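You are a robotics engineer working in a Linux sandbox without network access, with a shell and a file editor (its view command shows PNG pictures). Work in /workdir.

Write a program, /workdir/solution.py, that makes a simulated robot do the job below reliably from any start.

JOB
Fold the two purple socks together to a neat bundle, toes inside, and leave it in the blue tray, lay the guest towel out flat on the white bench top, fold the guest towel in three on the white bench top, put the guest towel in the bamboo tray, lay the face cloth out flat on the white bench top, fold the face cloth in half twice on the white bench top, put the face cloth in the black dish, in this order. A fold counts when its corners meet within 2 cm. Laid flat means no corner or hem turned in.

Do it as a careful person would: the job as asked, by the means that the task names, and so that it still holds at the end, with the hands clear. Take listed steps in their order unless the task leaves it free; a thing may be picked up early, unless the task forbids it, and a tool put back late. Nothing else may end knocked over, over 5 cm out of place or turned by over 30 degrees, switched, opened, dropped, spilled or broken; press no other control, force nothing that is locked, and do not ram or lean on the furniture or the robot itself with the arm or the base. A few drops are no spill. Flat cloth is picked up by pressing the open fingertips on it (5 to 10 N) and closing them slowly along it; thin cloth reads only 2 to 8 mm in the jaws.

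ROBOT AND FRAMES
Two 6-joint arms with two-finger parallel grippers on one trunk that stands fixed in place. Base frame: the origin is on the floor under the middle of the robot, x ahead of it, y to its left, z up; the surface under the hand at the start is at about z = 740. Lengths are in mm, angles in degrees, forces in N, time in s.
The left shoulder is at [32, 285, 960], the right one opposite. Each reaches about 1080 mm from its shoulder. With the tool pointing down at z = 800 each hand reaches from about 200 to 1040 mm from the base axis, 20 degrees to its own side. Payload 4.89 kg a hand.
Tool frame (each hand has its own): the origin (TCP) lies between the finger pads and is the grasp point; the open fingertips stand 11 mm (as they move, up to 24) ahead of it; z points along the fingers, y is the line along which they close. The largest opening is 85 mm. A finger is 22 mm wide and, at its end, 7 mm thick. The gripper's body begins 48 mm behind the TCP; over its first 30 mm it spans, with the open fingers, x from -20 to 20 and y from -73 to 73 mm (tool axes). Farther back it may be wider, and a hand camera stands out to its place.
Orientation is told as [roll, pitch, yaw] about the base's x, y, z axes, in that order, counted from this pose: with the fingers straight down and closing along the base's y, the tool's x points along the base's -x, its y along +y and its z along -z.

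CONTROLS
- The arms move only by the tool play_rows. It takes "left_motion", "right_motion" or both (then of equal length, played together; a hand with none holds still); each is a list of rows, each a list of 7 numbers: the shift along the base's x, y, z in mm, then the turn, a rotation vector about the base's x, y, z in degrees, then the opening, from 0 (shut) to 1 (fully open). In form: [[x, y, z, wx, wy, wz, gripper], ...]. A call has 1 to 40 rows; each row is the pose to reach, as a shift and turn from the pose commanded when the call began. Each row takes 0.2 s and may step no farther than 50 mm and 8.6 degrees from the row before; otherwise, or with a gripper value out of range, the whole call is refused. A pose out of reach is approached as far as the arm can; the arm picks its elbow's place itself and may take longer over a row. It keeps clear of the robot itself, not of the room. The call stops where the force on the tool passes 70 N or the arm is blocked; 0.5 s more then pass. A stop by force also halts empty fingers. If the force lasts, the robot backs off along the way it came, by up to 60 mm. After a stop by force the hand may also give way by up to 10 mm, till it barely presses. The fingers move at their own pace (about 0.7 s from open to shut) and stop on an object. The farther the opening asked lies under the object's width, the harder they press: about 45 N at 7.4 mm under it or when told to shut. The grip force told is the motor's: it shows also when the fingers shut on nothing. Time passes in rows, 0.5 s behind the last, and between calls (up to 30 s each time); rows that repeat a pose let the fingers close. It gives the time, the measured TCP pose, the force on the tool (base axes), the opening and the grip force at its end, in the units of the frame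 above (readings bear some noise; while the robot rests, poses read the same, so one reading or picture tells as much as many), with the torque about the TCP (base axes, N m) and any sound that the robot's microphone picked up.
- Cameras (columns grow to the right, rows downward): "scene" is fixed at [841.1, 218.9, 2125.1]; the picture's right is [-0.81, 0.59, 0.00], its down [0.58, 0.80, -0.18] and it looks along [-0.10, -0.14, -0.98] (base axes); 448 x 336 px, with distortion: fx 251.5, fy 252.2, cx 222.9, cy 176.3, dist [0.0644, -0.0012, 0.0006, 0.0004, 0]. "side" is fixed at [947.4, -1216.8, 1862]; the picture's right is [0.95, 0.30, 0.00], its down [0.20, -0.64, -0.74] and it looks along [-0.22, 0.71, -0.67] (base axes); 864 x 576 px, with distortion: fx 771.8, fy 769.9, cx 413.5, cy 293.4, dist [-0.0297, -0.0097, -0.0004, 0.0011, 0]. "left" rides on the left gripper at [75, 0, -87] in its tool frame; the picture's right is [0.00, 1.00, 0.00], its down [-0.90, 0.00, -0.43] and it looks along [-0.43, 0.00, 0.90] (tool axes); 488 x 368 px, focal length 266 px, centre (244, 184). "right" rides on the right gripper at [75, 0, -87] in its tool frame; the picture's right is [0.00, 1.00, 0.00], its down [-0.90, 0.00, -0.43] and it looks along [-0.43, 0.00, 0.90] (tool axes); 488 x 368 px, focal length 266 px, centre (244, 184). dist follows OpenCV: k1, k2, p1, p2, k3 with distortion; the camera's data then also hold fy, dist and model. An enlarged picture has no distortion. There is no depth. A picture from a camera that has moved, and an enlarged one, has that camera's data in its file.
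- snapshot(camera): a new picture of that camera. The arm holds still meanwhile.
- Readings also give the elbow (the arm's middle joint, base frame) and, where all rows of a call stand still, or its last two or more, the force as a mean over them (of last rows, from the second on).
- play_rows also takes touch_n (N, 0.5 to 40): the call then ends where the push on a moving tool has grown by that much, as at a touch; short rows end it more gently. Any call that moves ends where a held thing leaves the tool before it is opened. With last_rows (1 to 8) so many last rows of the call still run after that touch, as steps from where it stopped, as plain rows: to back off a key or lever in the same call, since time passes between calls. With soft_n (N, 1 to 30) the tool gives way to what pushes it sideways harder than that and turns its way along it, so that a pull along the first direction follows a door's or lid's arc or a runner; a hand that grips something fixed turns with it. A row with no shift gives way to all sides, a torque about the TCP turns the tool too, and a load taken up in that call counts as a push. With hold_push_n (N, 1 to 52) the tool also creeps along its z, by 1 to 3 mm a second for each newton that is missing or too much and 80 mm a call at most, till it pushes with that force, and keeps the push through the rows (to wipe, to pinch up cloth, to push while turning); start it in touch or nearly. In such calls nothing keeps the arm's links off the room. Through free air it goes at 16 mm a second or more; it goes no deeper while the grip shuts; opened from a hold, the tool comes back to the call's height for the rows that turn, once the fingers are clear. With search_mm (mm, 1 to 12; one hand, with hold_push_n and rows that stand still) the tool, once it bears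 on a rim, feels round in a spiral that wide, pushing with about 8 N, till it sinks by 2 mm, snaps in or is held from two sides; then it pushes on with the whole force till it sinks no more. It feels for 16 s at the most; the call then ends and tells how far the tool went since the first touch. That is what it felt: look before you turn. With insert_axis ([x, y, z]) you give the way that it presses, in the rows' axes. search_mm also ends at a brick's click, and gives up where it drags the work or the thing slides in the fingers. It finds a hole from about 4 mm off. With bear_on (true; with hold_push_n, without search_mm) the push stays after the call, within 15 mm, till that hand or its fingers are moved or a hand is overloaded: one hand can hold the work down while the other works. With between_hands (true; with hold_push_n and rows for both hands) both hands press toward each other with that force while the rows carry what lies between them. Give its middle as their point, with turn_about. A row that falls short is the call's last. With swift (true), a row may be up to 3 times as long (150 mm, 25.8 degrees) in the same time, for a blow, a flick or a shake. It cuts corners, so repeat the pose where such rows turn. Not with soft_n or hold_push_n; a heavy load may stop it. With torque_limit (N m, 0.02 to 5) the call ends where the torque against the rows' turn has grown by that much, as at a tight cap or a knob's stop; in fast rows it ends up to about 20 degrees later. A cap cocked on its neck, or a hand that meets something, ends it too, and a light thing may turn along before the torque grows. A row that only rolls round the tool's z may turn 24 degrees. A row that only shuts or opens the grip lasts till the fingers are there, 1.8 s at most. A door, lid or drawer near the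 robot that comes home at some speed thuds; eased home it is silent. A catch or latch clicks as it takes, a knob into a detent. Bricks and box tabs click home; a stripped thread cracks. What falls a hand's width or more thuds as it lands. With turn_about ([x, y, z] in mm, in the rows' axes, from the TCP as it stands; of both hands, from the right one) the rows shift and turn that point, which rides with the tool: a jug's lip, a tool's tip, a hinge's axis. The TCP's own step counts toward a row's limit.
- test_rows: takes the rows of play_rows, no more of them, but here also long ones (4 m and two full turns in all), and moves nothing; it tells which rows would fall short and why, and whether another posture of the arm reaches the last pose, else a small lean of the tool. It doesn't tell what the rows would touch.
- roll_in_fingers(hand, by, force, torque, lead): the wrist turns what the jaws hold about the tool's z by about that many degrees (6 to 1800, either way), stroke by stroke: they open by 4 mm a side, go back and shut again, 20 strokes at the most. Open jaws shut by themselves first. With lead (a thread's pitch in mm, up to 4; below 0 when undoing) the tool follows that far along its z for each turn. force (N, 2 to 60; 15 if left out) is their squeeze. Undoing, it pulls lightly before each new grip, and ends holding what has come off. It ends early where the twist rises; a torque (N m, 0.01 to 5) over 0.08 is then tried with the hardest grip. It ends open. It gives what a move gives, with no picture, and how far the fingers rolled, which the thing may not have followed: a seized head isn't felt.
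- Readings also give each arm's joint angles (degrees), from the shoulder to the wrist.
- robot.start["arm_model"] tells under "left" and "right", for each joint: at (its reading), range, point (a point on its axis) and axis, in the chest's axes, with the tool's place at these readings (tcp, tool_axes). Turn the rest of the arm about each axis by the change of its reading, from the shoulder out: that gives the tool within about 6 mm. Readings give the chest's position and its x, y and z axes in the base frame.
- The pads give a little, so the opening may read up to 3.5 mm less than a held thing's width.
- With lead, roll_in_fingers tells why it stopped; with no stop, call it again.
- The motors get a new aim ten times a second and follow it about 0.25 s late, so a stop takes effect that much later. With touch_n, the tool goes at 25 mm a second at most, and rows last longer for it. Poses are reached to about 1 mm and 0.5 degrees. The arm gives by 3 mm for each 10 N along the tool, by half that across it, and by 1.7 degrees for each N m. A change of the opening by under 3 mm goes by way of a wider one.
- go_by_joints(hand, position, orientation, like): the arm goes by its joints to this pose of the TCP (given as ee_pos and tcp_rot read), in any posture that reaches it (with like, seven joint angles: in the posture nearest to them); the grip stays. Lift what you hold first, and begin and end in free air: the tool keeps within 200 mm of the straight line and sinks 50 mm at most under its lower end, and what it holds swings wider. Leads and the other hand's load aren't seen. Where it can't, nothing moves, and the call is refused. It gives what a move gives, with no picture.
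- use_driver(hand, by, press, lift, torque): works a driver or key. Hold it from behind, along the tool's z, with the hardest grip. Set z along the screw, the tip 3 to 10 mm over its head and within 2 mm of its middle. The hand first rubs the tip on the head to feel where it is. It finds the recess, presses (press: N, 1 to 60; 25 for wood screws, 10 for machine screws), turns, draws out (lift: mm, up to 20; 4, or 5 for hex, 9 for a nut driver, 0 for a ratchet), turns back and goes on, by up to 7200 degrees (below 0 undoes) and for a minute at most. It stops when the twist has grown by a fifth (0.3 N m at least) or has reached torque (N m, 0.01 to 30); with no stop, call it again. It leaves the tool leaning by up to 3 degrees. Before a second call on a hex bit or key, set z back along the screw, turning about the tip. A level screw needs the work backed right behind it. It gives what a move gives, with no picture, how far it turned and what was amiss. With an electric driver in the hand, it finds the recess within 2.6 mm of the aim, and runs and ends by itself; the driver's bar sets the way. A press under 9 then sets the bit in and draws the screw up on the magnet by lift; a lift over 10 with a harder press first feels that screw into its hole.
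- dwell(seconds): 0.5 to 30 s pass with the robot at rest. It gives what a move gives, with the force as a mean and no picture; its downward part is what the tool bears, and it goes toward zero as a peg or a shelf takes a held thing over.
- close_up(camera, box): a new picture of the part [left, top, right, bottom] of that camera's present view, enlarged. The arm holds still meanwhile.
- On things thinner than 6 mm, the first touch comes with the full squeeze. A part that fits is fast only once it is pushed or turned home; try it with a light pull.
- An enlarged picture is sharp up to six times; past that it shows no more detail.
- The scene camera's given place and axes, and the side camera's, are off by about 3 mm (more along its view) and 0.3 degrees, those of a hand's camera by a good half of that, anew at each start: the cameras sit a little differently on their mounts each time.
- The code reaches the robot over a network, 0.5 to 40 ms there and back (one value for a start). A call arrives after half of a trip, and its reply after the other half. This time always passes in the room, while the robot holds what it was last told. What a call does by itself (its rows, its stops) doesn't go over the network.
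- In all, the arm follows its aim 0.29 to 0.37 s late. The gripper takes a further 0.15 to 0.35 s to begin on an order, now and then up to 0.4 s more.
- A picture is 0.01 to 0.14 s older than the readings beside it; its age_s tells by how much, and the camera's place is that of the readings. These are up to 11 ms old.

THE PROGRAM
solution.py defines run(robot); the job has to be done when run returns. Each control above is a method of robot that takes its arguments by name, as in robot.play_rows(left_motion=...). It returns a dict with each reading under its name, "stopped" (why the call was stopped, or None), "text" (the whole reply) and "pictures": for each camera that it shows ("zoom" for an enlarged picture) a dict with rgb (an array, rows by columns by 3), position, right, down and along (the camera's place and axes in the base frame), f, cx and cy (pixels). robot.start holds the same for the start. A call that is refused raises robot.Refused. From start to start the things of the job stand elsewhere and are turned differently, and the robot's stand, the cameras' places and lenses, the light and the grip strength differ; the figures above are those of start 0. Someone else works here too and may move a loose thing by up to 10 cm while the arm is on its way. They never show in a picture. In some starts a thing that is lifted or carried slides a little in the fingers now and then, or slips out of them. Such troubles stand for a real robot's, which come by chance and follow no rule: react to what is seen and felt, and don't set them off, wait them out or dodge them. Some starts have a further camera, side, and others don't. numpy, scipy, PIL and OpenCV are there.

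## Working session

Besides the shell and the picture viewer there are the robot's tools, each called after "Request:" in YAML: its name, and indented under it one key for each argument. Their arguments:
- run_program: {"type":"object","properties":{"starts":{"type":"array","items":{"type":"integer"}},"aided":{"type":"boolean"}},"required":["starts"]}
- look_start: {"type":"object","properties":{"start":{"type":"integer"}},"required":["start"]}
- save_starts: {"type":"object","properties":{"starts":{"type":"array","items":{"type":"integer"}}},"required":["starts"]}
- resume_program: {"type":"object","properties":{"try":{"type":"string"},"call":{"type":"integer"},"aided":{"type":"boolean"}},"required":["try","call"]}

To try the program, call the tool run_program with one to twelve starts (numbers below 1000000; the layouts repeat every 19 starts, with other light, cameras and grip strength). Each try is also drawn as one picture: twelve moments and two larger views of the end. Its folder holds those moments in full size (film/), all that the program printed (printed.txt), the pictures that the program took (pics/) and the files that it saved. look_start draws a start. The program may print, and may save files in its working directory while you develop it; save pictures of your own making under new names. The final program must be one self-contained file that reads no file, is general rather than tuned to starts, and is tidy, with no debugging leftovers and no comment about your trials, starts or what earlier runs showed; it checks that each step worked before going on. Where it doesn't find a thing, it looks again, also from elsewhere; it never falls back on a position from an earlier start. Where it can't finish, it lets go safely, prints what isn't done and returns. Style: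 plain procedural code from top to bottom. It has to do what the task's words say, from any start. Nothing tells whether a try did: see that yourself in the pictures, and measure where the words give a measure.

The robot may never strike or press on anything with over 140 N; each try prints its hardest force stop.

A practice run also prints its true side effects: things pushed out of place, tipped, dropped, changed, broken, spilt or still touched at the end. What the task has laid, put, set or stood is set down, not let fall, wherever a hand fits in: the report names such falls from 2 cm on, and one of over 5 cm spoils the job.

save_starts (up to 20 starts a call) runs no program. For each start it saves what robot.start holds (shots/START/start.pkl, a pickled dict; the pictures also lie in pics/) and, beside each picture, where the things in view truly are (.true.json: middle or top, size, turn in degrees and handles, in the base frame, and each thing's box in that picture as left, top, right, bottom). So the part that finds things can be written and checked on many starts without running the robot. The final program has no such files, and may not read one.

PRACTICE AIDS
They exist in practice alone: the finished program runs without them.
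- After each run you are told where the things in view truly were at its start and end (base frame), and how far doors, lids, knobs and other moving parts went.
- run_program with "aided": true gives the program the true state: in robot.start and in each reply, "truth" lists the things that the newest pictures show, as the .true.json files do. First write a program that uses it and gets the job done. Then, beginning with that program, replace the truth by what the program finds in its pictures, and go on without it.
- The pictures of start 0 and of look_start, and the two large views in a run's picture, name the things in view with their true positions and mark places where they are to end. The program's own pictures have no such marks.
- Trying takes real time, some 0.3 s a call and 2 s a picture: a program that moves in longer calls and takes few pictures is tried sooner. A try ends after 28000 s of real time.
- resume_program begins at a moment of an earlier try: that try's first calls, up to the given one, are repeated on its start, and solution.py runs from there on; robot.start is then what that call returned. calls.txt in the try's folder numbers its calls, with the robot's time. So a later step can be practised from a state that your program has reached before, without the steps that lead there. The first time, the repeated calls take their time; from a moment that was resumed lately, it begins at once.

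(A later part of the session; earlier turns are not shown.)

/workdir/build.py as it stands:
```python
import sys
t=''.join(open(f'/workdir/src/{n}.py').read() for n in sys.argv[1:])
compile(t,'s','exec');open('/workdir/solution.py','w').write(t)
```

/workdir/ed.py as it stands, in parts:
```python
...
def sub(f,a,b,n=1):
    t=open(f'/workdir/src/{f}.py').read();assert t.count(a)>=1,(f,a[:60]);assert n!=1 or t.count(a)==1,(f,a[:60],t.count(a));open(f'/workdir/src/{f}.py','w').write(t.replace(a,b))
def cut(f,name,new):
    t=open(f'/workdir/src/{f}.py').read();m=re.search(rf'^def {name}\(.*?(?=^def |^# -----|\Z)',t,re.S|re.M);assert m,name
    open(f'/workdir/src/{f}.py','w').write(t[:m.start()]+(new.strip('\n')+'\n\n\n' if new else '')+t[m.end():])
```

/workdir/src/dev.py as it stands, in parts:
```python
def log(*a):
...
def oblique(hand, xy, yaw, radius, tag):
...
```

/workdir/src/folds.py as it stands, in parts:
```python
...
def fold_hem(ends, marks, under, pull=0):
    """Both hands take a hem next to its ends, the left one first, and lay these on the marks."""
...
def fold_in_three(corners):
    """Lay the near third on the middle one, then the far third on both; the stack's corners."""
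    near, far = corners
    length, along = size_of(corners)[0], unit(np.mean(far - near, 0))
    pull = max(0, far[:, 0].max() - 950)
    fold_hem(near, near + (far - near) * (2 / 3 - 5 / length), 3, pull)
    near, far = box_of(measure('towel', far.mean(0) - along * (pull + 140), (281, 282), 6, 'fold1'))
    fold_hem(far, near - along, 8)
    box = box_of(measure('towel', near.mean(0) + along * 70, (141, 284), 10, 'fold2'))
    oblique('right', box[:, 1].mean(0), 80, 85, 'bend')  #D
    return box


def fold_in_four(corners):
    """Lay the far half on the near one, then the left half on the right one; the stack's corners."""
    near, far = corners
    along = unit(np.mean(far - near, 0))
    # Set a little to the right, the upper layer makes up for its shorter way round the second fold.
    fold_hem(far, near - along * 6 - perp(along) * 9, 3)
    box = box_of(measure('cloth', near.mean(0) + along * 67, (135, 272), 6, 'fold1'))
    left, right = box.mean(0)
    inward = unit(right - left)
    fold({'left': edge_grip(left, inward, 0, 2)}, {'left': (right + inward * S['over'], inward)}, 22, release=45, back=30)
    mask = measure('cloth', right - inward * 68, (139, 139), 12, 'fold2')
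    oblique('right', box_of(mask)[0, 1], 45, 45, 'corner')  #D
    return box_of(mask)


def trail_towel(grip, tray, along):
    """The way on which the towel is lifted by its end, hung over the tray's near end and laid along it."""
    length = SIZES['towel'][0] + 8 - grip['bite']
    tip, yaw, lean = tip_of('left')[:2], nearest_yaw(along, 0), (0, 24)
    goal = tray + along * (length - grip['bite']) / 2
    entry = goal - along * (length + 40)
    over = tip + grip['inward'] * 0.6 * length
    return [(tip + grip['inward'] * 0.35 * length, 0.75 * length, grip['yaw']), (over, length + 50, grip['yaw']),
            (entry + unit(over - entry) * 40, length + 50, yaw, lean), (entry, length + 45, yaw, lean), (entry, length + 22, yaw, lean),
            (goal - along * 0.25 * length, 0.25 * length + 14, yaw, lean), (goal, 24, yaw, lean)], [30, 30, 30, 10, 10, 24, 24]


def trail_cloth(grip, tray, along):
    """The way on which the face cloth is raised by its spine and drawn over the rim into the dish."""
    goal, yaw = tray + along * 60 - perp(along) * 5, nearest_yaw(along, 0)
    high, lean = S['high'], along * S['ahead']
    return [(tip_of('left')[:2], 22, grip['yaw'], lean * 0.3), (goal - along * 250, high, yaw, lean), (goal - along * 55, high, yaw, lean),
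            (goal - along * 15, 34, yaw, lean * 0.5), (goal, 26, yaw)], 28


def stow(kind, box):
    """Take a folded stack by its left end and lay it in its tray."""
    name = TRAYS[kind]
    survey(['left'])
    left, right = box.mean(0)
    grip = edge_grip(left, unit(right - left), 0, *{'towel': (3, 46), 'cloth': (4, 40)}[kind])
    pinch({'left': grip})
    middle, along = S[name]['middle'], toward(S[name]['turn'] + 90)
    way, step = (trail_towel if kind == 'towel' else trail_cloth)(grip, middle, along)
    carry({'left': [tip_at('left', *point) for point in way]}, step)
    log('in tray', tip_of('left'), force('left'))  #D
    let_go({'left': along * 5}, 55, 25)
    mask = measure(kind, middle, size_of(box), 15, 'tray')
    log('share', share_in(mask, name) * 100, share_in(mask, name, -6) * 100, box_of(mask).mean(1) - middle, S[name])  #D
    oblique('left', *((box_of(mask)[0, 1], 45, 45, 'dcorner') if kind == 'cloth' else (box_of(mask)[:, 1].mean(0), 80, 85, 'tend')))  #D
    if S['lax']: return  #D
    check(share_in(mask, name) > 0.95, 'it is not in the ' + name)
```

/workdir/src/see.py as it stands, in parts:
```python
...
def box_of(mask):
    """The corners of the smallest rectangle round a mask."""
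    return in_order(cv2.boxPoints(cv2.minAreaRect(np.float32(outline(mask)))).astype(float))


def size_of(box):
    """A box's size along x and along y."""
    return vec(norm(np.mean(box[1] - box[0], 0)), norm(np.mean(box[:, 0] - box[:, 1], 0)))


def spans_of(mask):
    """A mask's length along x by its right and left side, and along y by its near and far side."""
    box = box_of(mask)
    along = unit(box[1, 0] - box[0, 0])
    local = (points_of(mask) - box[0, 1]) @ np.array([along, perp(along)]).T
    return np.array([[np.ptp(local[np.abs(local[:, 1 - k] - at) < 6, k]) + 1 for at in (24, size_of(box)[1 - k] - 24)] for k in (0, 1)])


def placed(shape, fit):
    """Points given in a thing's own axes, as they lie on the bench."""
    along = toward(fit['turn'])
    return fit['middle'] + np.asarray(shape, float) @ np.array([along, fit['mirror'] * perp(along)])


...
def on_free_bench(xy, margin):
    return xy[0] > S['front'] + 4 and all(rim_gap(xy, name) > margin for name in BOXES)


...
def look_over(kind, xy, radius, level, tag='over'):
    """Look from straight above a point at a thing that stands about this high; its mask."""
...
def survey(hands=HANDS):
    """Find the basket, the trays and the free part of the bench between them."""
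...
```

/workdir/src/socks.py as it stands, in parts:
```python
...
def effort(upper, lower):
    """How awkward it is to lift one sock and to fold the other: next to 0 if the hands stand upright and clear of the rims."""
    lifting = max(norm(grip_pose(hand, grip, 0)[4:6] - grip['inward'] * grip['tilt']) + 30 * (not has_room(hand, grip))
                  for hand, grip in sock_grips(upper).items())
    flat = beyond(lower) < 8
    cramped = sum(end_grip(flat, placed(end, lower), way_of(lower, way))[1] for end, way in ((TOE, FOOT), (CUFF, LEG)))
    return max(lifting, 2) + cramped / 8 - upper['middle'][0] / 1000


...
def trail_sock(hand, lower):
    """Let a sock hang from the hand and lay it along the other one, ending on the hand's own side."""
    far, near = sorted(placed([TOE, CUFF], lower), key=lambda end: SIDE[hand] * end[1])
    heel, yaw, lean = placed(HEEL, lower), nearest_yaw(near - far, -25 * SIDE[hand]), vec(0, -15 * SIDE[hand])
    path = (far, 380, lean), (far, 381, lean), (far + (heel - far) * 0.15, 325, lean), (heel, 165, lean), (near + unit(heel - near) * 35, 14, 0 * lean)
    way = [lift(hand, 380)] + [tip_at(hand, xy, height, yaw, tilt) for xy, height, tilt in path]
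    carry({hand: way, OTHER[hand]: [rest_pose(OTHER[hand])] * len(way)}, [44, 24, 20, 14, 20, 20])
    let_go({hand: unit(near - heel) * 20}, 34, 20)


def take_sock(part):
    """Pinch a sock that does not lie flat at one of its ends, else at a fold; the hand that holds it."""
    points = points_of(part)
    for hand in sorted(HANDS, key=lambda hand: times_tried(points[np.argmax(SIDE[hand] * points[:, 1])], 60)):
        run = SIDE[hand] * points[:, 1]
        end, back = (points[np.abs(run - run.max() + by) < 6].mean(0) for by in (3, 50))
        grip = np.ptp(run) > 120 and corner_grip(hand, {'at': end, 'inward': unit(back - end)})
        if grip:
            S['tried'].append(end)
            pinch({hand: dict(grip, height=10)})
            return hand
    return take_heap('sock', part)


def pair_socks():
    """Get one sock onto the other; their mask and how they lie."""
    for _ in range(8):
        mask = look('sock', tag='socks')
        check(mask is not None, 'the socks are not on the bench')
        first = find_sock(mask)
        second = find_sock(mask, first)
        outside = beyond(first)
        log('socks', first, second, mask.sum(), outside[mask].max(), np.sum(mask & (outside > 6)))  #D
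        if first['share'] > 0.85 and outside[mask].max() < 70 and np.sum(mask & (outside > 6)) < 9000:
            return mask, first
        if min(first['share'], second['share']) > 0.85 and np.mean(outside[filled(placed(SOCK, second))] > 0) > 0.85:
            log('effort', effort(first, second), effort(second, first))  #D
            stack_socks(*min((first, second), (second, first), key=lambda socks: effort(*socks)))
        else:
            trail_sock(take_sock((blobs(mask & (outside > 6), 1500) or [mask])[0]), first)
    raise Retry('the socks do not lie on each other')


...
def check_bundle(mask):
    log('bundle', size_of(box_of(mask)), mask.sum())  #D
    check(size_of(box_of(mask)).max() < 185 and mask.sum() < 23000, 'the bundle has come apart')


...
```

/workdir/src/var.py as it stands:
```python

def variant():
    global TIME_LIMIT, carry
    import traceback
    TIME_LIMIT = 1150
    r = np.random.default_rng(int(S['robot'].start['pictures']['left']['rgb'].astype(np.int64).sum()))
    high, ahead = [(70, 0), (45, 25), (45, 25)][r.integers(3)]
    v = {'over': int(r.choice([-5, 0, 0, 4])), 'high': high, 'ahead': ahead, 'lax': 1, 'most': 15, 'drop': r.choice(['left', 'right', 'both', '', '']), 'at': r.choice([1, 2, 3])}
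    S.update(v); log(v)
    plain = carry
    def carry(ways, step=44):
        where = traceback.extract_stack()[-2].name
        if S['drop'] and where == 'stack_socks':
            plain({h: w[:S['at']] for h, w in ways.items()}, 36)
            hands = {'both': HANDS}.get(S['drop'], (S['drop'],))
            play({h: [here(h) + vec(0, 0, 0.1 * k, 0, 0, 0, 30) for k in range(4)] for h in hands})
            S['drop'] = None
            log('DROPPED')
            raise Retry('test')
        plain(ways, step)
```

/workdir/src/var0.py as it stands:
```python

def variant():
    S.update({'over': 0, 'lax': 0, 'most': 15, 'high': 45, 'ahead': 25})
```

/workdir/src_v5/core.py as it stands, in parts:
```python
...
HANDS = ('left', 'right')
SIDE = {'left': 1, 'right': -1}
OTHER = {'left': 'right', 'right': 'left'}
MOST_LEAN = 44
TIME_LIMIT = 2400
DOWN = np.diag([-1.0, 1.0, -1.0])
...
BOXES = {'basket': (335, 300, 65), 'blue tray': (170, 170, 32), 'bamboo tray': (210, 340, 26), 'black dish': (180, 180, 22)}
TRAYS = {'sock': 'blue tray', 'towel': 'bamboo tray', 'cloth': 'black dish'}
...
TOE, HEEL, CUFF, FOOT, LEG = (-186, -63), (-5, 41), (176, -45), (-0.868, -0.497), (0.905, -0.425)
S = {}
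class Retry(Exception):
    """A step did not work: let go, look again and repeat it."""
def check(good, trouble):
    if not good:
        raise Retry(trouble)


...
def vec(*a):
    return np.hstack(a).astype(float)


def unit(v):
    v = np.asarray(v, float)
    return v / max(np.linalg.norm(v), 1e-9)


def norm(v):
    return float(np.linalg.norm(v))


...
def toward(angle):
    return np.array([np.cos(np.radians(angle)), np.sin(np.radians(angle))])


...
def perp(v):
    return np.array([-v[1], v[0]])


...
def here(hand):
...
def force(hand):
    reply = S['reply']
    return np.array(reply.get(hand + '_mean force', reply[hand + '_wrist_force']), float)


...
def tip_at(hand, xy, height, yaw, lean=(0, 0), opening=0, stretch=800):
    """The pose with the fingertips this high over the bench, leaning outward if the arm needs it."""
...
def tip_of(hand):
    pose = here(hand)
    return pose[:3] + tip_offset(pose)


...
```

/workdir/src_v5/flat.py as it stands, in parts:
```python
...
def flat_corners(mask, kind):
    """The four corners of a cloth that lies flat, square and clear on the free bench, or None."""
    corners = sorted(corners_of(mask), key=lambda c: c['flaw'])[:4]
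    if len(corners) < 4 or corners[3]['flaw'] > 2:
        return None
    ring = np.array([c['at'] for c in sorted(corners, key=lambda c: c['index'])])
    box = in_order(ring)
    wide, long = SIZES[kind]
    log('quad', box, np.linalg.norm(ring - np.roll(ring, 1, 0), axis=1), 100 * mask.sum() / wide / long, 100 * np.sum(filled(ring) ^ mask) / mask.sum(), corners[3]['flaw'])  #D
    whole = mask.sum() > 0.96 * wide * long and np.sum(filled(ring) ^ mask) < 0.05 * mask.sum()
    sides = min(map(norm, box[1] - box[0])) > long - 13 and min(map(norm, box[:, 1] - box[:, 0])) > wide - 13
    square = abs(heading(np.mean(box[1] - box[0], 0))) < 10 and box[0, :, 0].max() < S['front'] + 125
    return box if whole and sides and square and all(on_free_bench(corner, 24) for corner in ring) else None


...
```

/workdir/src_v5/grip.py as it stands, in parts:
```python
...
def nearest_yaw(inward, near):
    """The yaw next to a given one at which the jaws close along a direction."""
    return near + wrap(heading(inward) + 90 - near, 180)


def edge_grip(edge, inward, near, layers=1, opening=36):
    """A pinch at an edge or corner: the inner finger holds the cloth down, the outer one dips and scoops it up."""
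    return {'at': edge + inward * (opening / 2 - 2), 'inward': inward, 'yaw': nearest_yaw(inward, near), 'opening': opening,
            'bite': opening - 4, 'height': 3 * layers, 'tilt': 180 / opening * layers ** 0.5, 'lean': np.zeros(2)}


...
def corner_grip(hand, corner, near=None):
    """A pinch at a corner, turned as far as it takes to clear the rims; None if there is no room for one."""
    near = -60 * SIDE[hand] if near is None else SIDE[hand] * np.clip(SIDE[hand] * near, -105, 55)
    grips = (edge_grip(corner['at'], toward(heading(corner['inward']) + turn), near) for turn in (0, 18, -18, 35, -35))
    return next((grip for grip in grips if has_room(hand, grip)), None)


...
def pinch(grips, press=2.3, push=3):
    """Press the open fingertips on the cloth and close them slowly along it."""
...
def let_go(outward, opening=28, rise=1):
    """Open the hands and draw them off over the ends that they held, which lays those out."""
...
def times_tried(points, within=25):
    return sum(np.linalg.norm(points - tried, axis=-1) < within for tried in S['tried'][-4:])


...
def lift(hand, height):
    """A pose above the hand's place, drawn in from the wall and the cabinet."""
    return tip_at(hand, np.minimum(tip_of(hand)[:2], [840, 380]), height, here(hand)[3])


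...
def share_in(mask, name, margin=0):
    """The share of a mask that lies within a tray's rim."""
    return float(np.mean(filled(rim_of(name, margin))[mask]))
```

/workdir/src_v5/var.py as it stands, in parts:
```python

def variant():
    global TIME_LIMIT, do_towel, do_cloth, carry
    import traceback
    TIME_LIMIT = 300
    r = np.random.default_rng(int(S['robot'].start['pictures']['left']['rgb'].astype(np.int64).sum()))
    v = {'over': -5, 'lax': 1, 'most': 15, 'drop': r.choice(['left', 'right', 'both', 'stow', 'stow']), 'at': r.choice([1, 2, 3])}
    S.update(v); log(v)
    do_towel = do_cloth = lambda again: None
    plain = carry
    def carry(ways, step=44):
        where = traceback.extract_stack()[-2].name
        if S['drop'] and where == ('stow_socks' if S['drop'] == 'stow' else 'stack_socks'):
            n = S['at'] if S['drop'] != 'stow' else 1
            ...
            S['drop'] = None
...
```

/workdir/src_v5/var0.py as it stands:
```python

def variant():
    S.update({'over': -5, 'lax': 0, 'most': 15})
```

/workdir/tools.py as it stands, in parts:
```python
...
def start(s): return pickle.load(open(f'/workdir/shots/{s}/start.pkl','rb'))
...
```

```bash
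cd /workdir && cat > t.py <<'E'
from ed import *
sub('socks',"return max(lifting, 2) + cramped / 8 - upper['middle'][0] / 1000","return max(lifting, 2) + cramped / 8 + max(0, placed(HEEL, lower)[0] - 920) / 6 - upper['middle'][0] / 1000")
sub('socks',"""    heel, yaw, lean = placed(HEEL, lower), nearest_yaw(near - far, -25 * SIDE[hand]), vec(0, -15 * SIDE[hand])
    path = (far, 380, lean), (far, 381, lean), (far + (heel - far) * 0.15, 325, lean), (heel, 165, lean), (near + unit(heel - near) * 35, 14, 0 * lean)
    way = [lift(hand, 380)]""","""    heel, yaw, lean = placed((-5, 65), lower), nearest_yaw(near - far, -25 * SIDE[hand]), vec(0, -15 * SIDE[hand])
    path = [(far + (heel - far) * part, height, lean) for part, height in ((0.05, 400), (0.05, 401), (0.25, 335), (1, 185))]
    path.append((near + unit(heel - near) * 25, 14, 0 * lean))
    way = [lift(hand, 400)]""")
sub('socks',"""    for hand in sorted(HANDS, key=lambda hand: times_tried(points[np.argmax(SIDE[hand] * points[:, 1])], 60)):
        run = SIDE[hand] * points[:, 1]
        end, back = (points[np.abs(run - run.max() + by) < 6].mean(0) for by in (3, 50))
        grip = np.ptp(run) > 120 and corner_grip(hand, {'at': end, 'inward': unit(back - end)})
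        if grip:
""","""    for hand in sorted(HANDS, key=lambda hand: times_tried(points[np.argmax(SIDE[hand] * points[:, 1])], 60)):
        run = SIDE[hand] * points[:, 1]
        end, back = (points[run > run.max() - by].mean(0) for by in (8, 70))
        grip = corner_grip(hand, {'at': end, 'inward': unit(back - end)})
        if grip:
""")
sub('socks',"""        if first['share'] > 0.85 and outside[mask].max() < 70 and""","""        check(first['share'] > 0.85, 'neither sock lies flat')
        if outside[mask].max() < 70 and""")
sub('socks',"if min(first['share'], second['share']) > 0.85 and np.mean","if second['share'] > 0.85 and np.mean")
sub('socks',"max() < 185 and mask.sum() < 23000","max() < 200 and mask.sum() < 25000")
sub('flat',"on_free_bench(corner, 24) for corner in ring","on_free_bench(corner, 42) for corner in ring")
sub('core',"TIME_LIMIT = 2400","TIME_LIMIT = 3600")
cut('folds','measure','''
def measure(kind, middle, size, slack, level, tag):
    """Look at a folded cloth. A layer that misses its mark changes the length of a side, so check all four; its mask."""
    mask = look_over(kind, middle, vec(size) / 2 + 35, level, tag)
    spans = spans_of(mask)
    log('BOX', tag, box_of(mask), spans, 100 * mask.sum() / np.prod(size_of(box_of(mask))), np.all(np.abs(spans.T - size) < slack))  #D
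    if S['fail'] == kind + ' ' + tag: S['fail'] = None; raise Retry('TEST')  #D
    if S['lax']: return mask  #D
    check(np.all(np.abs(spans.T - size) < slack) and mask.sum() > 0.85 * np.prod(size_of(box_of(mask))), 'the corners do not meet')
    return mask
''')
sub('folds',"near + (far - near) * (2 / 3 - 5 / length), 3, pull)","near + (far - near) * 2 / 3, 3, pull)")
sub('folds',"""    length, along = size_of(corners)[0], unit(np.mean(far - near, 0))
    pull = max(0, far[:, 0].max() - 950)
""","""    along, pull = unit(np.mean(far - near, 0)), max(0, far[:, 0].max() - 950)
""")
sub('folds',"(281, 282), 6, 'fold1')","(276, 282), (10, 14), 6, 'fold1')")
sub('folds',"fold_hem(far, near - along, 8)","fold_hem(far, near - along * 12, 8)")
sub('folds',"(141, 284), 10, 'fold2')","(139, 284), (10, 14), 10, 'fold2')")
sub('folds',"(135, 272), 6, 'fold1')","(135, 272), (8, 12), 6, 'fold1')")
sub('folds',"(right + inward * S['over'], inward)","(right - inward - perp(inward) * 4, inward)")
sub('folds',"(139, 139), 12, 'fold2')","(137, 137), 9, 12, 'fold2')")
cut('folds','trail_towel','')
cut('folds','trail_cloth','''
def line_up(grips, spot, along):
    """Both hands move the folded towel to a spot before its tray; then the right one lets go."""
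    spots, yaw = {'left': spot, 'right': spot - along * norm(tip_of('left') - tip_of('right'))}, nearest_yaw(along, 0)
    carry({hand: [tip_at(hand, tip_of(hand)[:2], 32, grips[hand]['yaw']), tip_at(hand, spots[hand], 32, yaw), tip_at(hand, spots[hand], 14, yaw)]
           for hand in HANDS}, 22)
    let_go({'right': -along * 30}, 46)
''')
cut('folds','stow','''
def stow(kind, box):
    """Draw a folded stack by its left end over the rim into its tray. It stays level, so that its layers keep their places."""
    name = TRAYS[kind]
    layers, opening, depth, size = {'towel': (3, 46, 120, (139, 284)), 'cloth': (4, 40, 60, (137, 137))}[kind]
    survey(['left'])
    ends = dict(zip(HANDS, box.mean(0)))
    grips = {hand: edge_grip(ends[hand], unit(ends[OTHER[hand]] - ends[hand]), 0, layers, opening)
             for hand in (HANDS if kind == 'towel' else ['left'])}
    middle, along = S[name]['middle'], toward(S[name]['turn'] + 90)
    entry, goal = middle - along * (BOXES[name][1] / 2 + 70), middle + along * depth
    pinch(grips)
    if 'right' in grips:
        line_up(grips, entry - along * 25, along)
    yaw, lean = nearest_yaw(along, 0), along * 24
    way = [(tip_of('left')[:2], 22, here('left')[3], lean * 0.3), (entry, 47, yaw, lean), (goal - along * 55, 47, yaw, lean),
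           (goal, 27, yaw, lean * (goal[1] > 450))]
    carry({'left': [tip_at('left', *point) for point in way]}, [20, 26, 26, 14])
    log('in tray', tip_of('left'), force('left'))  #D
    let_go({'left': along * 5}, 55, 25)
    mask = measure(kind, middle, size, 12, 17, 'tray')
    log('share', share_in(mask, name) * 100, share_in(mask, name, -6) * 100, box_of(mask).mean(1) - middle, S[name])  #D
    oblique('left', *((box_of(mask)[0, 1], 45, 45, 'dcorner') if kind == 'cloth' else (box_of(mask)[:, 1].mean(0), 85, 120, 'tend')))  #D
    if S['lax']: return  #D
    check(share_in(mask, name) > 0.95, 'it is not in the ' + name)
''')
sub('folds',"box[:, 1].mean(0), 80, 85, 'bend')","box[:, 1].mean(0), 85, 120, 'bend')")
open('src/var.py','w').write('''
def variant():
    global TIME_LIMIT
    TIME_LIMIT = 1100
    r = np.random.default_rng(int(S['robot'].start['pictures']['left']['rgb'].astype(np.int64).sum()))
    v = {'lax': 1, 'most': 15, 'fail': r.choice(['towel fold2', 'towel tray', 'cloth fold2', 'cloth tray', 'towel tray', 'cloth tray', '', ''])}
    S.update(v); log(v)
''')
open('src/var0.py','w').write('''
def variant():
    S.update({'lax': 0, 'most': 15, 'fail': None})
''')
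E
python t.py && python build.py core see grip socks flat folds main dev var0 && cat src/folds.py | sed -n 1,60p && timeout 550 python d6.py 0 1 2>&1 | tail -22 | cut -c1-200
```

```text
# ---------------------------------------------------------------- folding and stowing

def fold_hem(ends, marks, under, pull=0):
    """Both hands take a hem next to its ends, the left one first, and lay these on the marks."""
    along, onto = unit(ends[1] - ends[0]), unit(marks[1] - marks[0])
    sign = np.sign(perp(along) @ np.mean(marks - ends, 0))
    half = norm(ends[1] - ends[0]) / 2 - 20
    grips = {hand: edge_grip(ends.mean(0) - SIDE[hand] * half * along, sign * perp(along), -90 * SIDE[hand]) for hand in HANDS}
    targets = {hand: (marks.mean(0) - SIDE[hand] * (half - 1) * onto - sign * perp(along) * pull, sign * perp(onto)) for hand in HANDS}
    fold(grips, targets, under, pull)


def measure(kind, middle, size, slack, level, tag):
    """Look at a folded cloth. A layer that misses its mark changes the length of a side, so check all four; its mask."""
    mask = look_over(kind, middle, vec(size) / 2 + 35, level, tag)
    spans = spans_of(mask)
    log('BOX', tag, box_of(mask), spans, 100 * mask.sum() / np.prod(size_of(box_of(mask))), np.all(np.abs(spans.T - size) < slack))  #D
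    if S['fail'] == kind + ' ' + tag: S['fail'] = None; raise Retry('TEST')  #D
    if S['lax']: return mask  #D
    check(np.all(np.abs(spans.T - size) < slack) and mask.sum() > 0.85 * np.prod(size_of(box_of(mask))), 'the corners do not meet')
    return mask


def fold_in_three(corners):
    """Lay the near third on the middle one, then the far third on both; the stack's corners."""
    near, far = corners
    along, pull = unit(np.mean(far - near, 0)), max(0, far[:, 0].max() - 950)
    fold_hem(near, near + (far - near) * 2 / 3, 3, pull)
    near, far = box_of(measure('towel', far.mean(0) - along * (pull + 140), (276, 282), (10, 14), 6, 'fold1'))
    fold_hem(far, near - along * 12, 8)
    box = box_of(measure('towel', near.mean(0) + along * 70, (139, 284), (10, 14), 10, 'fold2'))
    oblique('right', box[:, 1].mean(0), 85, 120, 'bend')  #D
    return box


def fold_in_four(corners):
    """Lay the far half on the near one, then the left half on the right one; the stack's corners."""
    near, far = corners
    along = unit(np.mean(far - near, 0))
    # Set a little to the right, the upper layer makes up for its shorter way round the second fold.
    fold_hem(far, near - along * 6 - perp(along) * 9, 3)
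    box = box_of(measure('cloth', near.mean(0) + along * 67, (135, 272), (8, 12), 6, 'fold1'))
    left, right = box.mean(0)
    inward = unit(right - left)
    fold({'left': edge_grip(left, inward, 0, 2)}, {'left': (right - inward - perp(inward) * 4, inward)}, 22, release=45, back=30)
    mask = measure('cloth', right - inward * 68, (137, 137), 9, 12, 'fold2')
    oblique('right', box_of(mask)[0, 1], 45, 45, 'corner')  #D
    return box_of(mask)


def line_up(grips, spot, along):
    """Both hands move the folded towel to a spot before its tray; then the right one lets go."""
    spots, yaw = {'left': spot, 'right': spot - along * norm(tip_of('left') - tip_of('right'))}, nearest_yaw(along, 0)
    carry({hand: [tip_at(hand, tip_of(hand)[:2], 32, grips[hand]['yaw']), tip_at(hand, spots[hand], 32, yaw), tip_at(hand, spots[hand], 14, yaw)]
           for hand in HANDS}, 22)
    let_go({'right': -along * 30}, 46)


def stow(kind, box):
    """Draw a folded stack by its left end over the rim into its tray. It stays level, so that its layers keep their places."""
295s/38: blue tray {middle: [716.0, 531.0], turn: 3.2, mirror: 1, share: 1.0}
295s/38: bamboo tray {middle: [940.0, 435.0], turn: -2.5, mirror: 1, share: 1.0}
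295s/38: black dish {middle: [708.0, 313.0], turn: 0.0, mirror: 1, share: 1.0}
315s/40: BOX tray [[[870.0, 572.0], [870.0, 297.0]], [[1007.0, 572.0], [1007.0, 297.0]]] [[138.0, 138.0], [276.0, 276.0]] 101.1 True
315s/40: share 100.0 100.0 [[-70.0, -0.5], [67.0, -0.5]] {middle: [940.0, 435.0], turn: -2.5, mirror: 1, share: 1.0}
322s/41: STEP the guest towel folded in the bamboo tray None
325s/41: blue tray {middle: [716.0, 531.0], turn: 3.2, mirror: 1, share: 1.0}
325s/41: bamboo tray {middle: [940.0, 435.0], turn: -2.5, mirror: 1, share: 1.0}
325s/41: black dish {middle: [708.0, 313.0], turn: 0.0, mirror: 1, share: 1.0}
325s/41: basket {middle: [800.0, -370.0], turn: 3.2, mirror: 1, share: 1.0}
404s/50: HEM {left: {at: [639.9, 130.0], inward: [0.6, -0.8], angle: 90.2, flaw: 0.0, index: 744}, right: {at: [910.2, 109.7], inward: [-0.8, -0.6], angle: 88.1, flaw: 0.2, index: 473}}
436s/54: HEM {left: {at: [640.0, 145.0], inward: [0.7, -0.7], angle: 90.0, flaw: 0.0, index: 772}, right: {at: [640.0, -125.0], inward: [0.7, 0.7], angle: 90.0, flaw: 0.0, index: 0}}
459s/56: FLAT
474s/58: BOX fold1 [[[640.0, 146.0], [640.0, -126.0]], [[776.0, 146.0], [776.0, -126.0]]] [[137.0, 137.0], [273.0, 273.0]] 101.1 True
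489s/59: BOX fold2 [[[641.0, 10.0], [641.0, -124.0]], [[774.0, 10.0], [774.0, -124.0]]] [[134.0, 134.0], [135.0, 135.0]] 101.5 True
496s/60: blue tray {middle: [716.0, 531.0], turn: 3.2, mirror: 1, share: 1.0}
496s/60: bamboo tray {middle: [940.0, 435.0], turn: -2.5, mirror: 1, share: 1.0}
496s/61: black dish {middle: [708.0, 313.0], turn: 0.0, mirror: 1, share: 1.0}
511s/62: BOX tray [[[641.0, 380.0], [641.0, 246.0]], [[775.0, 380.0], [775.0, 246.0]]] [[135.0, 135.0], [135.0, 135.0]] 101.4 True
511s/62: share 100.0 100.0 [[-67.0, 0.0], [67.0, 0.0]] {middle: [708.0, 313.0], turn: 0.0, mirror: 1, share: 1.0}
517s/63: STEP the face cloth folded in the black dish None
```

```bash
cd /workdir && python build.py core see grip socks flat folds main dev var
```

```text
(no output)
```

Request:
run_program:
  starts: [212,213,214,215,216,217,218,219,220,221,222,223]
  aided: true

```text
start 212: the program ran to its end; ended at 1146 s after 504 calls; force stops 0; side effects: none; picture: runs/015_start212/film.png
truly, at the start (base frame, mm): sock tray top [698.0, 516.0, 745.0], turned -89.0 degrees; purple sock middle [717.0, -13.0, 742.0]; purple sock middle [878.0, -21.0, 743.0]; guest towel middle [808.0, -447.0, 777.0]; white bench top top [938.0, 33.0, 740.0], turned -90.0 degrees; bath tray top [937.0, 427.0, 745.0], turned -87.0 degrees; face cloth middle [925.0, -433.0, 767.0]; cloth dish top [708.0, 313.0, 745.0], turned -90.0 degrees; brown laundry basket middle [842.0, -391.0, 772.0], turned -90.0 degrees; black dish middle [708.0, 313.0, 751.0], turned -90.0 degrees
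truly, at the end (base frame, mm): sock tray top [698.0, 516.0, 745.0], turned -89.0 degrees; purple sock middle [708.0, 505.0, 759.0]; purple sock middle [697.0, 505.0, 759.0]; guest towel middle [929.0, 450.0, 755.0]; white bench top top [938.0, 33.0, 740.0], turned -90.0 degrees; bath tray top [937.0, 427.0, 745.0], turned -87.0 degrees; face cloth middle [700.0, 315.0, 757.0]; cloth dish top [708.0, 313.0, 745.0], turned -90.0 degrees; black dish middle [708.0, 313.0, 751.0], turned -90.0 degrees; brown laundry basket middle [850.0, -393.0, 772.0], turned -91.0 degrees; blue tray middle [698.0, 516.0, 756.0], turned -89.0 degrees; bamboo tray middle [937.0, 427.0, 753.0], turned -87.0 degrees; room door lever middle [399.0, 672.0, 1021.0], turned to -0.0 degrees (shut 0.0, open 40.0)
truly, parts that move: room door lever turns from 0 (shut) to 40 (open) degrees: -0 at the start, -0 to -0 on the way, -0 at the end
Done.

start 213: the program ran to its end; ended at 703 s after 317 calls; force stops 0; side effects: none; picture: runs/015_start213/film.png
truly, at the start (base frame, mm): sock tray top [698.0, 517.0, 745.0], turned -84.0 degrees; purple sock middle [927.0, -27.0, 742.0]; purple sock middle [669.0, 11.0, 742.0]; guest towel middle [751.0, -445.0, 777.0]; white bench top top [938.0, 33.0, 740.0], turned -90.0 degrees; bath tray top [940.0, 401.0, 745.0], turned -88.0 degrees; face cloth middle [866.0, -424.0, 767.0]; cloth dish top [708.0, 313.0, 745.0], turned -90.0 degrees; brown laundry basket middle [781.0, -386.0, 772.0], turned -87.0 degrees; black dish middle [708.0, 313.0, 751.0], turned -90.0 degrees
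truly, at the end (base frame, mm): sock tray top [698.0, 517.0, 745.0], turned -84.0 degrees; purple sock middle [678.0, 503.0, 762.0]; purple sock middle [673.0, 501.0, 760.0]; guest towel middle [942.0, 426.0, 755.0]; white bench top top [938.0, 33.0, 740.0], turned -90.0 degrees; bath tray top [940.0, 401.0, 745.0], turned -88.0 degrees; face cloth middle [709.0, 313.0, 758.0]; cloth dish top [708.0, 313.0, 745.0], turned -90.0 degrees; black dish middle [708.0, 313.0, 751.0], turned -90.0 degrees; brown laundry basket middle [777.0, -389.0, 772.0], turned -86.0 degrees; blue tray middle [698.0, 517.0, 756.0], turned -84.0 degrees; bamboo tray middle [940.0, 401.0, 753.0], turned -88.0 degrees; room door lever middle [399.0, 672.0, 1021.0], turned to -0.0 degrees (shut 0.0, open 40.0)
truly, parts that move: room door lever turns from 0 (shut) to 40 (open) degrees: -0 at the start, -0 to -0 on the way, -0 at the end
Done.

start 214: the program ran to its end; ended at 920 s after 409 calls; force stops 0; side effects: none; picture: runs/015_start214/film.png
truly, at the start (base frame, mm): sock tray top [718.0, 524.0, 745.0], turned -89.0 degrees; purple sock middle [928.0, -23.0, 742.0]; purple sock middle [717.0, -5.0, 742.0]; guest towel middle [738.0, -444.0, 777.0]; white bench top top [938.0, 33.0, 740.0], turned -90.0 degrees; bath tray top [933.0, 410.0, 745.0], turned -93.0 degrees; face cloth middle [855.0, -431.0, 767.0]; cloth dish top [708.0, 313.0, 745.0], turned -90.0 degrees; brown laundry basket middle [772.0, -388.0, 772.0], turned -90.0 degrees; black dish middle [708.0, 313.0, 751.0], turned -90.0 degrees
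truly, at the end (base frame, mm): sock tray top [718.0, 524.0, 745.0], turned -89.0 degrees; purple sock middle [723.0, 513.0, 761.0]; purple sock middle [721.0, 514.0, 762.0]; guest towel middle [931.0, 408.0, 756.0]; white bench top top [938.0, 33.0, 740.0], turned -90.0 degrees; bath tray top [933.0, 410.0, 745.0], turned -93.0 degrees; face cloth middle [711.0, 314.0, 757.0]; cloth dish top [708.0, 313.0, 745.0], turned -90.0 degrees; black dish middle [708.0, 313.0, 751.0], turned -90.0 degrees; brown laundry basket middle [772.0, -388.0, 772.0], turned -90.0 degrees; blue tray middle [718.0, 524.0, 756.0], turned -89.0 degrees; bamboo tray middle [933.0, 410.0, 753.0], turned -93.0 degrees; room door lever middle [399.0, 672.0, 1021.0], turned to -0.0 degrees (shut 0.0, open 40.0)
truly, parts that move: room door lever turns from 0 (shut) to 40 (open) degrees: -0 at the start, -0 to -0 on the way, -0 at the end
Done.

start 215: the program ran to its end; ended at 906 s after 402 calls; force stops 0; side effects: none; picture: runs/015_start215/film.png
truly, at the start (base frame, mm): sock tray top [705.0, 520.0, 745.0], turned -89.0 degrees; purple sock middle [878.0, -24.0, 742.0]; purple sock middle [668.0, 25.0, 742.0]; guest towel middle [769.0, -444.0, 777.0]; white bench top top [938.0, 33.0, 740.0], turned -90.0 degrees; bath tray top [932.0, 420.0, 745.0], turned -86.0 degrees; face cloth middle [885.0, -430.0, 767.0]; cloth dish top [708.0, 313.0, 745.0], turned -90.0 degrees; brown laundry basket middle [803.0, -387.0, 772.0], turned -90.0 degrees; black dish middle [708.0, 313.0, 751.0], turned -90.0 degrees
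truly, at the end (base frame, mm): sock tray top [705.0, 520.0, 745.0], turned -89.0 degrees; purple sock middle [702.0, 509.0, 760.0]; purple sock middle [714.0, 511.0, 759.0]; guest towel middle [935.0, 434.0, 756.0]; white bench top top [938.0, 33.0, 740.0], turned -90.0 degrees; bath tray top [932.0, 420.0, 745.0], turned -86.0 degrees; face cloth middle [711.0, 315.0, 758.0]; cloth dish top [708.0, 313.0, 745.0], turned -90.0 degrees; black dish middle [708.0, 313.0, 751.0], turned -90.0 degrees; brown laundry basket middle [803.0, -387.0, 772.0], turned -90.0 degrees; blue tray middle [705.0, 520.0, 756.0], turned -89.0 degrees; bamboo tray middle [932.0, 420.0, 753.0], turned -86.0 degrees; room door lever middle [399.0, 672.0, 1021.0], turned to -0.0 degrees (shut 0.0, open 40.0)
truly, parts that move: room door lever turns from 0 (shut) to 40 (open) degrees: -0 at the start, -0 to -0 on the way, -0 at the end
Done.

start 216: the program ran to its end; ended at 1109 s after 471 calls; force stops 0; side effects: none; picture: runs/015_start216/film.png
truly, at the start (base frame, mm): sock tray top [694.0, 521.0, 745.0], turned -85.0 degrees; purple sock middle [880.0, 8.0, 742.0]; purple sock middle [717.0, 1.0, 743.0]; guest towel middle [854.0, -418.0, 777.0]; white bench top top [938.0, 33.0, 740.0], turned -90.0 degrees; bath tray top [950.0, 431.0, 745.0], turned -97.0 degrees; face cloth middle [972.0, -418.0, 767.0]; cloth dish top [708.0, 313.0, 745.0], turned -90.0 degrees; brown laundry basket middle [895.0, -366.0, 772.0], turned -97.0 degrees; black dish middle [708.0, 313.0, 751.0], turned -90.0 degrees
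truly, at the end (base frame, mm): sock tray top [694.0, 521.0, 745.0], turned -85.0 degrees; purple sock middle [707.0, 522.0, 764.0]; purple sock middle [711.0, 521.0, 763.0]; guest towel middle [943.0, 457.0, 754.0]; white bench top top [938.0, 33.0, 740.0], turned -90.0 degrees; bath tray top [950.0, 431.0, 745.0], turned -97.0 degrees; face cloth middle [705.0, 313.0, 757.0]; cloth dish top [708.0, 313.0, 745.0], turned -90.0 degrees; black dish middle [708.0, 313.0, 751.0], turned -90.0 degrees; blue tray middle [694.0, 521.0, 756.0], turned -85.0 degrees; brown laundry basket middle [895.0, -366.0, 772.0], turned -97.0 degrees; bamboo tray middle [950.0, 431.0, 753.0], turned -97.0 degrees
Done.

start 217: the program ran to its end; ended at 1000 s after 431 calls; force stops 0; side effects: none; picture: runs/015_start217/film.png
truly, at the start (base frame, mm): sock tray top [739.0, 517.0, 745.0], turned -91.0 degrees; purple sock middle [928.0, -20.0, 742.0]; purple sock middle [717.0, 12.0, 742.0]; guest towel middle [826.0, -439.0, 777.0]; white bench top top [938.0, 33.0, 740.0], turned -90.0 degrees; bath tray top [951.0, 412.0, 745.0], turned -91.0 degrees; face cloth middle [944.0, -435.0, 767.0]; cloth dish top [708.0, 313.0, 745.0], turned -90.0 degrees; brown laundry basket middle [865.0, -385.0, 772.0], turned -95.0 degrees; black dish middle [708.0, 313.0, 751.0], turned -90.0 degrees
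truly, at the end (base frame, mm): sock tray top [739.0, 517.0, 745.0], turned -91.0 degrees; purple sock middle [723.0, 514.0, 758.0]; purple sock middle [735.0, 515.0, 760.0]; guest towel middle [954.0, 428.0, 755.0]; white bench top top [938.0, 33.0, 740.0], turned -90.0 degrees; bath tray top [951.0, 412.0, 745.0], turned -91.0 degrees; face cloth middle [705.0, 310.0, 757.0]; cloth dish top [708.0, 313.0, 745.0], turned -90.0 degrees; black dish middle [708.0, 313.0, 751.0], turned -90.0 degrees; brown laundry basket middle [865.0, -385.0, 772.0], turned -95.0 degrees; blue tray middle [739.0, 517.0, 756.0], turned -91.0 degrees; bamboo tray middle [951.0, 412.0, 753.0], turned -91.0 degrees; room door lever middle [399.0, 672.0, 1021.0], turned to -0.0 degrees (shut 0.0, open 40.0)
truly, parts that move: room door lever turns from 0 (shut) to 40 (open) degrees: -0 at the start, -0 to -0 on the way, -0 at the end
Done.

start 218: the program ran to its end; ended at 1040 s after 464 calls; force stops 0; side effects: none; picture: runs/015_start218/film.png
truly, at the start (base frame, mm): sock tray top [712.0, 520.0, 745.0], turned -84.0 degrees; purple sock middle [718.0, -12.0, 742.0]; purple sock middle [927.0, -12.0, 742.0]; guest towel middle [786.0, -438.0, 777.0]; white bench top top [938.0, 33.0, 740.0], turned -90.0 degrees; bath tray top [945.0, 428.0, 745.0], turned -86.0 degrees; face cloth middle [903.0, -425.0, 767.0]; cloth dish top [708.0, 313.0, 745.0], turned -90.0 degrees; brown laundry basket middle [821.0, -382.0, 772.0], turned -90.0 degrees; black dish middle [708.0, 313.0, 751.0], turned -90.0 degrees
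truly, at the end (base frame, mm): sock tray top [712.0, 520.0, 745.0], turned -84.0 degrees; purple sock middle [707.0, 514.0, 760.0]; purple sock middle [696.0, 513.0, 758.0]; guest towel middle [952.0, 439.0, 754.0]; white bench top top [938.0, 33.0, 740.0], turned -90.0 degrees; bath tray top [945.0, 428.0, 745.0], turned -86.0 degrees; face cloth middle [708.0, 311.0, 757.0]; cloth dish top [708.0, 313.0, 745.0], turned -90.0 degrees; black dish middle [708.0, 313.0, 751.0], turned -90.0 degrees; brown laundry basket middle [821.0, -382.0, 772.0], turned -90.0 degrees; blue tray middle [712.0, 520.0, 756.0], turned -84.0 degrees; bamboo tray middle [945.0, 428.0, 753.0], turned -86.0 degrees; room door lever middle [399.0, 672.0, 1021.0], turned to -0.0 degrees (shut 0.0, open 40.0)
truly, parts that move: room door lever turns from 0 (shut) to 40 (open) degrees: -0 at the start, -0 to -0 on the way, -0 at the end
Done.

start 219: the program ran to its end; ended at 1121 s after 446 calls; force stops 0; side effects: none; picture: runs/015_start219/film.png
truly, at the start (base frame, mm): sock tray top [696.0, 508.0, 745.0], turned -89.0 degrees; purple sock middle [718.0, 24.0, 742.0]; purple sock middle [879.0, -27.0, 743.0]; guest towel middle [729.0, -438.0, 777.0]; white bench top top [938.0, 33.0, 740.0], turned -90.0 degrees; bath tray top [932.0, 425.0, 745.0], turned -94.0 degrees; face cloth middle [846.0, -424.0, 767.0]; cloth dish top [708.0, 313.0, 745.0], turned -90.0 degrees; brown laundry basket middle [764.0, -382.0, 772.0], turned -90.0 degrees; black dish middle [708.0, 313.0, 751.0], turned -90.0 degrees
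truly, at the end (base frame, mm): sock tray top [696.0, 508.0, 745.0], turned -89.0 degrees; purple sock middle [699.0, 496.0, 761.0]; purple sock middle [692.0, 497.0, 762.0]; guest towel middle [856.0, 23.0, 751.0]; white bench top top [938.0, 33.0, 740.0], turned -90.0 degrees; bath tray top [932.0, 425.0, 745.0], turned -94.0 degrees; face cloth middle [846.0, -424.0, 767.0]; cloth dish top [708.0, 313.0, 745.0], turned -90.0 degrees; black dish middle [708.0, 313.0, 751.0], turned -90.0 degrees; brown laundry basket middle [764.0, -382.0, 772.0], turned -90.0 degrees; blue tray middle [696.0, 508.0, 756.0], turned -89.0 degrees; bamboo tray middle [932.0, 425.0, 753.0], turned -94.0 degrees; room door lever middle [399.0, 672.0, 1021.0], turned to -0.0 degrees (shut 0.0, open 40.0)
truly, parts that move: room door lever turns from 0 (shut) to 40 (open) degrees: -0 at the start, -0 to -0 on the way, -0 at the end
Not done: the guest towel folded in the bamboo tray, the face cloth folded in the black dish - the next corner does not show

start 220: the program ran to its end; ended at 751 s after 320 calls; force stops 0; side effects: none; picture: runs/015_start220/film.png
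truly, at the start (base frame, mm): sock tray top [717.0, 513.0, 745.0], turned -91.0 degrees; purple sock middle [928.0, 5.0, 743.0]; purple sock middle [669.0, -10.0, 742.0]; guest towel middle [772.0, -437.0, 777.0]; white bench top top [938.0, 33.0, 740.0], turned -90.0 degrees; bath tray top [938.0, 405.0, 745.0], turned -86.0 degrees; face cloth middle [889.0, -429.0, 767.0]; cloth dish top [708.0, 313.0, 745.0], turned -90.0 degrees; brown laundry basket middle [809.0, -382.0, 772.0], turned -93.0 degrees; black dish middle [708.0, 313.0, 751.0], turned -90.0 degrees
truly, at the end (base frame, mm): sock tray top [718.0, 513.0, 745.0], turned -91.0 degrees; purple sock middle [740.0, 512.0, 761.0]; purple sock middle [737.0, 512.0, 763.0]; guest towel middle [927.0, 427.0, 754.0]; white bench top top [938.0, 33.0, 740.0], turned -90.0 degrees; bath tray top [938.0, 405.0, 745.0], turned -86.0 degrees; face cloth middle [707.0, 313.0, 758.0]; cloth dish top [708.0, 313.0, 745.0], turned -90.0 degrees; black dish middle [708.0, 313.0, 751.0], turned -90.0 degrees; brown laundry basket middle [809.0, -382.0, 772.0], turned -93.0 degrees; blue tray middle [718.0, 513.0, 756.0], turned -91.0 degrees; bamboo tray middle [938.0, 405.0, 753.0], turned -86.0 degrees; room door lever middle [399.0, 672.0, 1021.0], turned to -0.0 degrees (shut 0.0, open 40.0)
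truly, parts that move: room door lever turns from 0 (shut) to 40 (open) degrees: -0 at the start, -0 to -0 on the way, -0 at the end
Done.

start 221: the program ran to its end; ended at 1115 s after 467 calls; force stops 0; side effects: none; picture: runs/015_start221/film.png
truly, at the start (base frame, mm): sock tray top [709.0, 521.0, 745.0], turned -88.0 degrees; purple sock middle [718.0, -9.0, 742.0]; purple sock middle [878.0, -24.0, 743.0]; guest towel middle [772.0, -436.0, 777.0]; white bench top top [938.0, 33.0, 740.0], turned -90.0 degrees; bath tray top [939.0, 398.0, 745.0], turned -87.0 degrees; face cloth middle [888.0, -416.0, 767.0]; cloth dish top [708.0, 313.0, 745.0], turned -90.0 degrees; black dish middle [708.0, 313.0, 751.0], turned -90.0 degrees; brown laundry basket middle [803.0, -378.0, 772.0], turned -87.0 degrees
truly, at the end (base frame, mm): sock tray top [709.0, 521.0, 745.0], turned -88.0 degrees; purple sock middle [712.0, 523.0, 758.0]; purple sock middle [703.0, 523.0, 760.0]; guest towel middle [943.0, 414.0, 754.0]; white bench top top [938.0, 33.0, 740.0], turned -90.0 degrees; bath tray top [939.0, 398.0, 745.0], turned -87.0 degrees; face cloth middle [705.0, 312.0, 757.0]; cloth dish top [708.0, 313.0, 745.0], turned -90.0 degrees; black dish middle [708.0, 313.0, 751.0], turned -90.0 degrees; brown laundry basket middle [803.0, -378.0, 772.0], turned -87.0 degrees; blue tray middle [709.0, 521.0, 756.0], turned -88.0 degrees; bamboo tray middle [939.0, 398.0, 753.0], turned -87.0 degrees; room door lever middle [399.0, 672.0, 1021.0], turned to -0.0 degrees (shut 0.0, open 40.0)
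truly, parts that move: room door lever turns from 0 (shut) to 40 (open) degrees: -0 at the start, -0 to -0 on the way, -0 at the end
Done.

start 222: the program ran to its end; ended at 651 s after 281 calls; force stops 0; side effects: none; picture: runs/015_start222/film.png
truly, at the start (base frame, mm): sock tray top [689.0, 521.0, 745.0], turned -87.0 degrees; purple sock middle [717.0, -2.0, 742.0]; purple sock middle [928.0, 7.0, 742.0]; guest towel middle [782.0, -427.0, 777.0]; white bench top top [938.0, 33.0, 740.0], turned -90.0 degrees; bath tray top [931.0, 438.0, 745.0], turned -93.0 degrees; face cloth middle [899.0, -416.0, 767.0]; cloth dish top [708.0, 313.0, 745.0], turned -90.0 degrees; black dish middle [708.0, 313.0, 751.0], turned -90.0 degrees; brown laundry basket middle [818.0, -372.0, 772.0], turned -92.0 degrees
truly, at the end (base frame, mm): sock tray top [689.0, 521.0, 745.0], turned -87.0 degrees; purple sock middle [680.0, 521.0, 763.0]; purple sock middle [675.0, 519.0, 762.0]; guest towel middle [922.0, 455.0, 754.0]; white bench top top [938.0, 33.0, 740.0], turned -90.0 degrees; bath tray top [931.0, 438.0, 745.0], turned -93.0 degrees; face cloth middle [708.0, 315.0, 757.0]; cloth dish top [708.0, 313.0, 745.0], turned -90.0 degrees; black dish middle [708.0, 313.0, 751.0], turned -90.0 degrees; brown laundry basket middle [818.0, -372.0, 772.0], turned -92.0 degrees; blue tray middle [689.0, 521.0, 756.0], turned -87.0 degrees; bamboo tray middle [931.0, 438.0, 753.0], turned -93.0 degrees; room door lever middle [399.0, 672.0, 1021.0], turned to -0.0 degrees (shut 0.0, open 40.0)
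truly, parts that move: room door lever turns from 0 (shut) to 40 (open) degrees: -0 at the start, -0 to -0 on the way, -0 at the end
Done.

start 223: the program ran to its end; ended at 964 s after 406 calls; force stops 0; side effects: none; picture: runs/015_start223/film.png
truly, at the start (base frame, mm): sock tray top [698.0, 507.0, 745.0], turned -87.0 degrees; purple sock middle [878.0, 13.0, 742.0]; purple sock middle [718.0, -3.0, 743.0]; guest towel middle [749.0, -432.0, 777.0]; white bench top top [938.0, 33.0, 740.0], turned -90.0 degrees; bath tray top [943.0, 436.0, 745.0], turned -92.0 degrees; face cloth middle [867.0, -425.0, 767.0]; cloth dish top [708.0, 313.0, 745.0], turned -90.0 degrees; brown laundry basket middle [787.0, -377.0, 772.0], turned -94.0 degrees; black dish middle [708.0, 313.0, 751.0], turned -90.0 degrees
truly, at the end (base frame, mm): sock tray top [698.0, 507.0, 745.0], turned -87.0 degrees; purple sock middle [688.0, 508.0, 761.0]; purple sock middle [691.0, 504.0, 761.0]; guest towel middle [933.0, 454.0, 754.0]; white bench top top [938.0, 33.0, 740.0], turned -90.0 degrees; bath tray top [943.0, 436.0, 745.0], turned -92.0 degrees; face cloth middle [706.0, 314.0, 758.0]; cloth dish top [708.0, 313.0, 745.0], turned -90.0 degrees; black dish middle [708.0, 313.0, 751.0], turned -90.0 degrees; brown laundry basket middle [787.0, -377.0, 772.0], turned -94.0 degrees; blue tray middle [698.0, 507.0, 756.0], turned -87.0 degrees; bamboo tray middle [943.0, 436.0, 753.0], turned -92.0 degrees; room door lever middle [399.0, 672.0, 1021.0], turned to -0.0 degrees (shut 0.0, open 40.0)
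truly, parts that move: room door lever turns from 0 (shut) to 40 (open) degrees: -0 at the start, -0 to -0 on the way, -0 at the end
Done.
```

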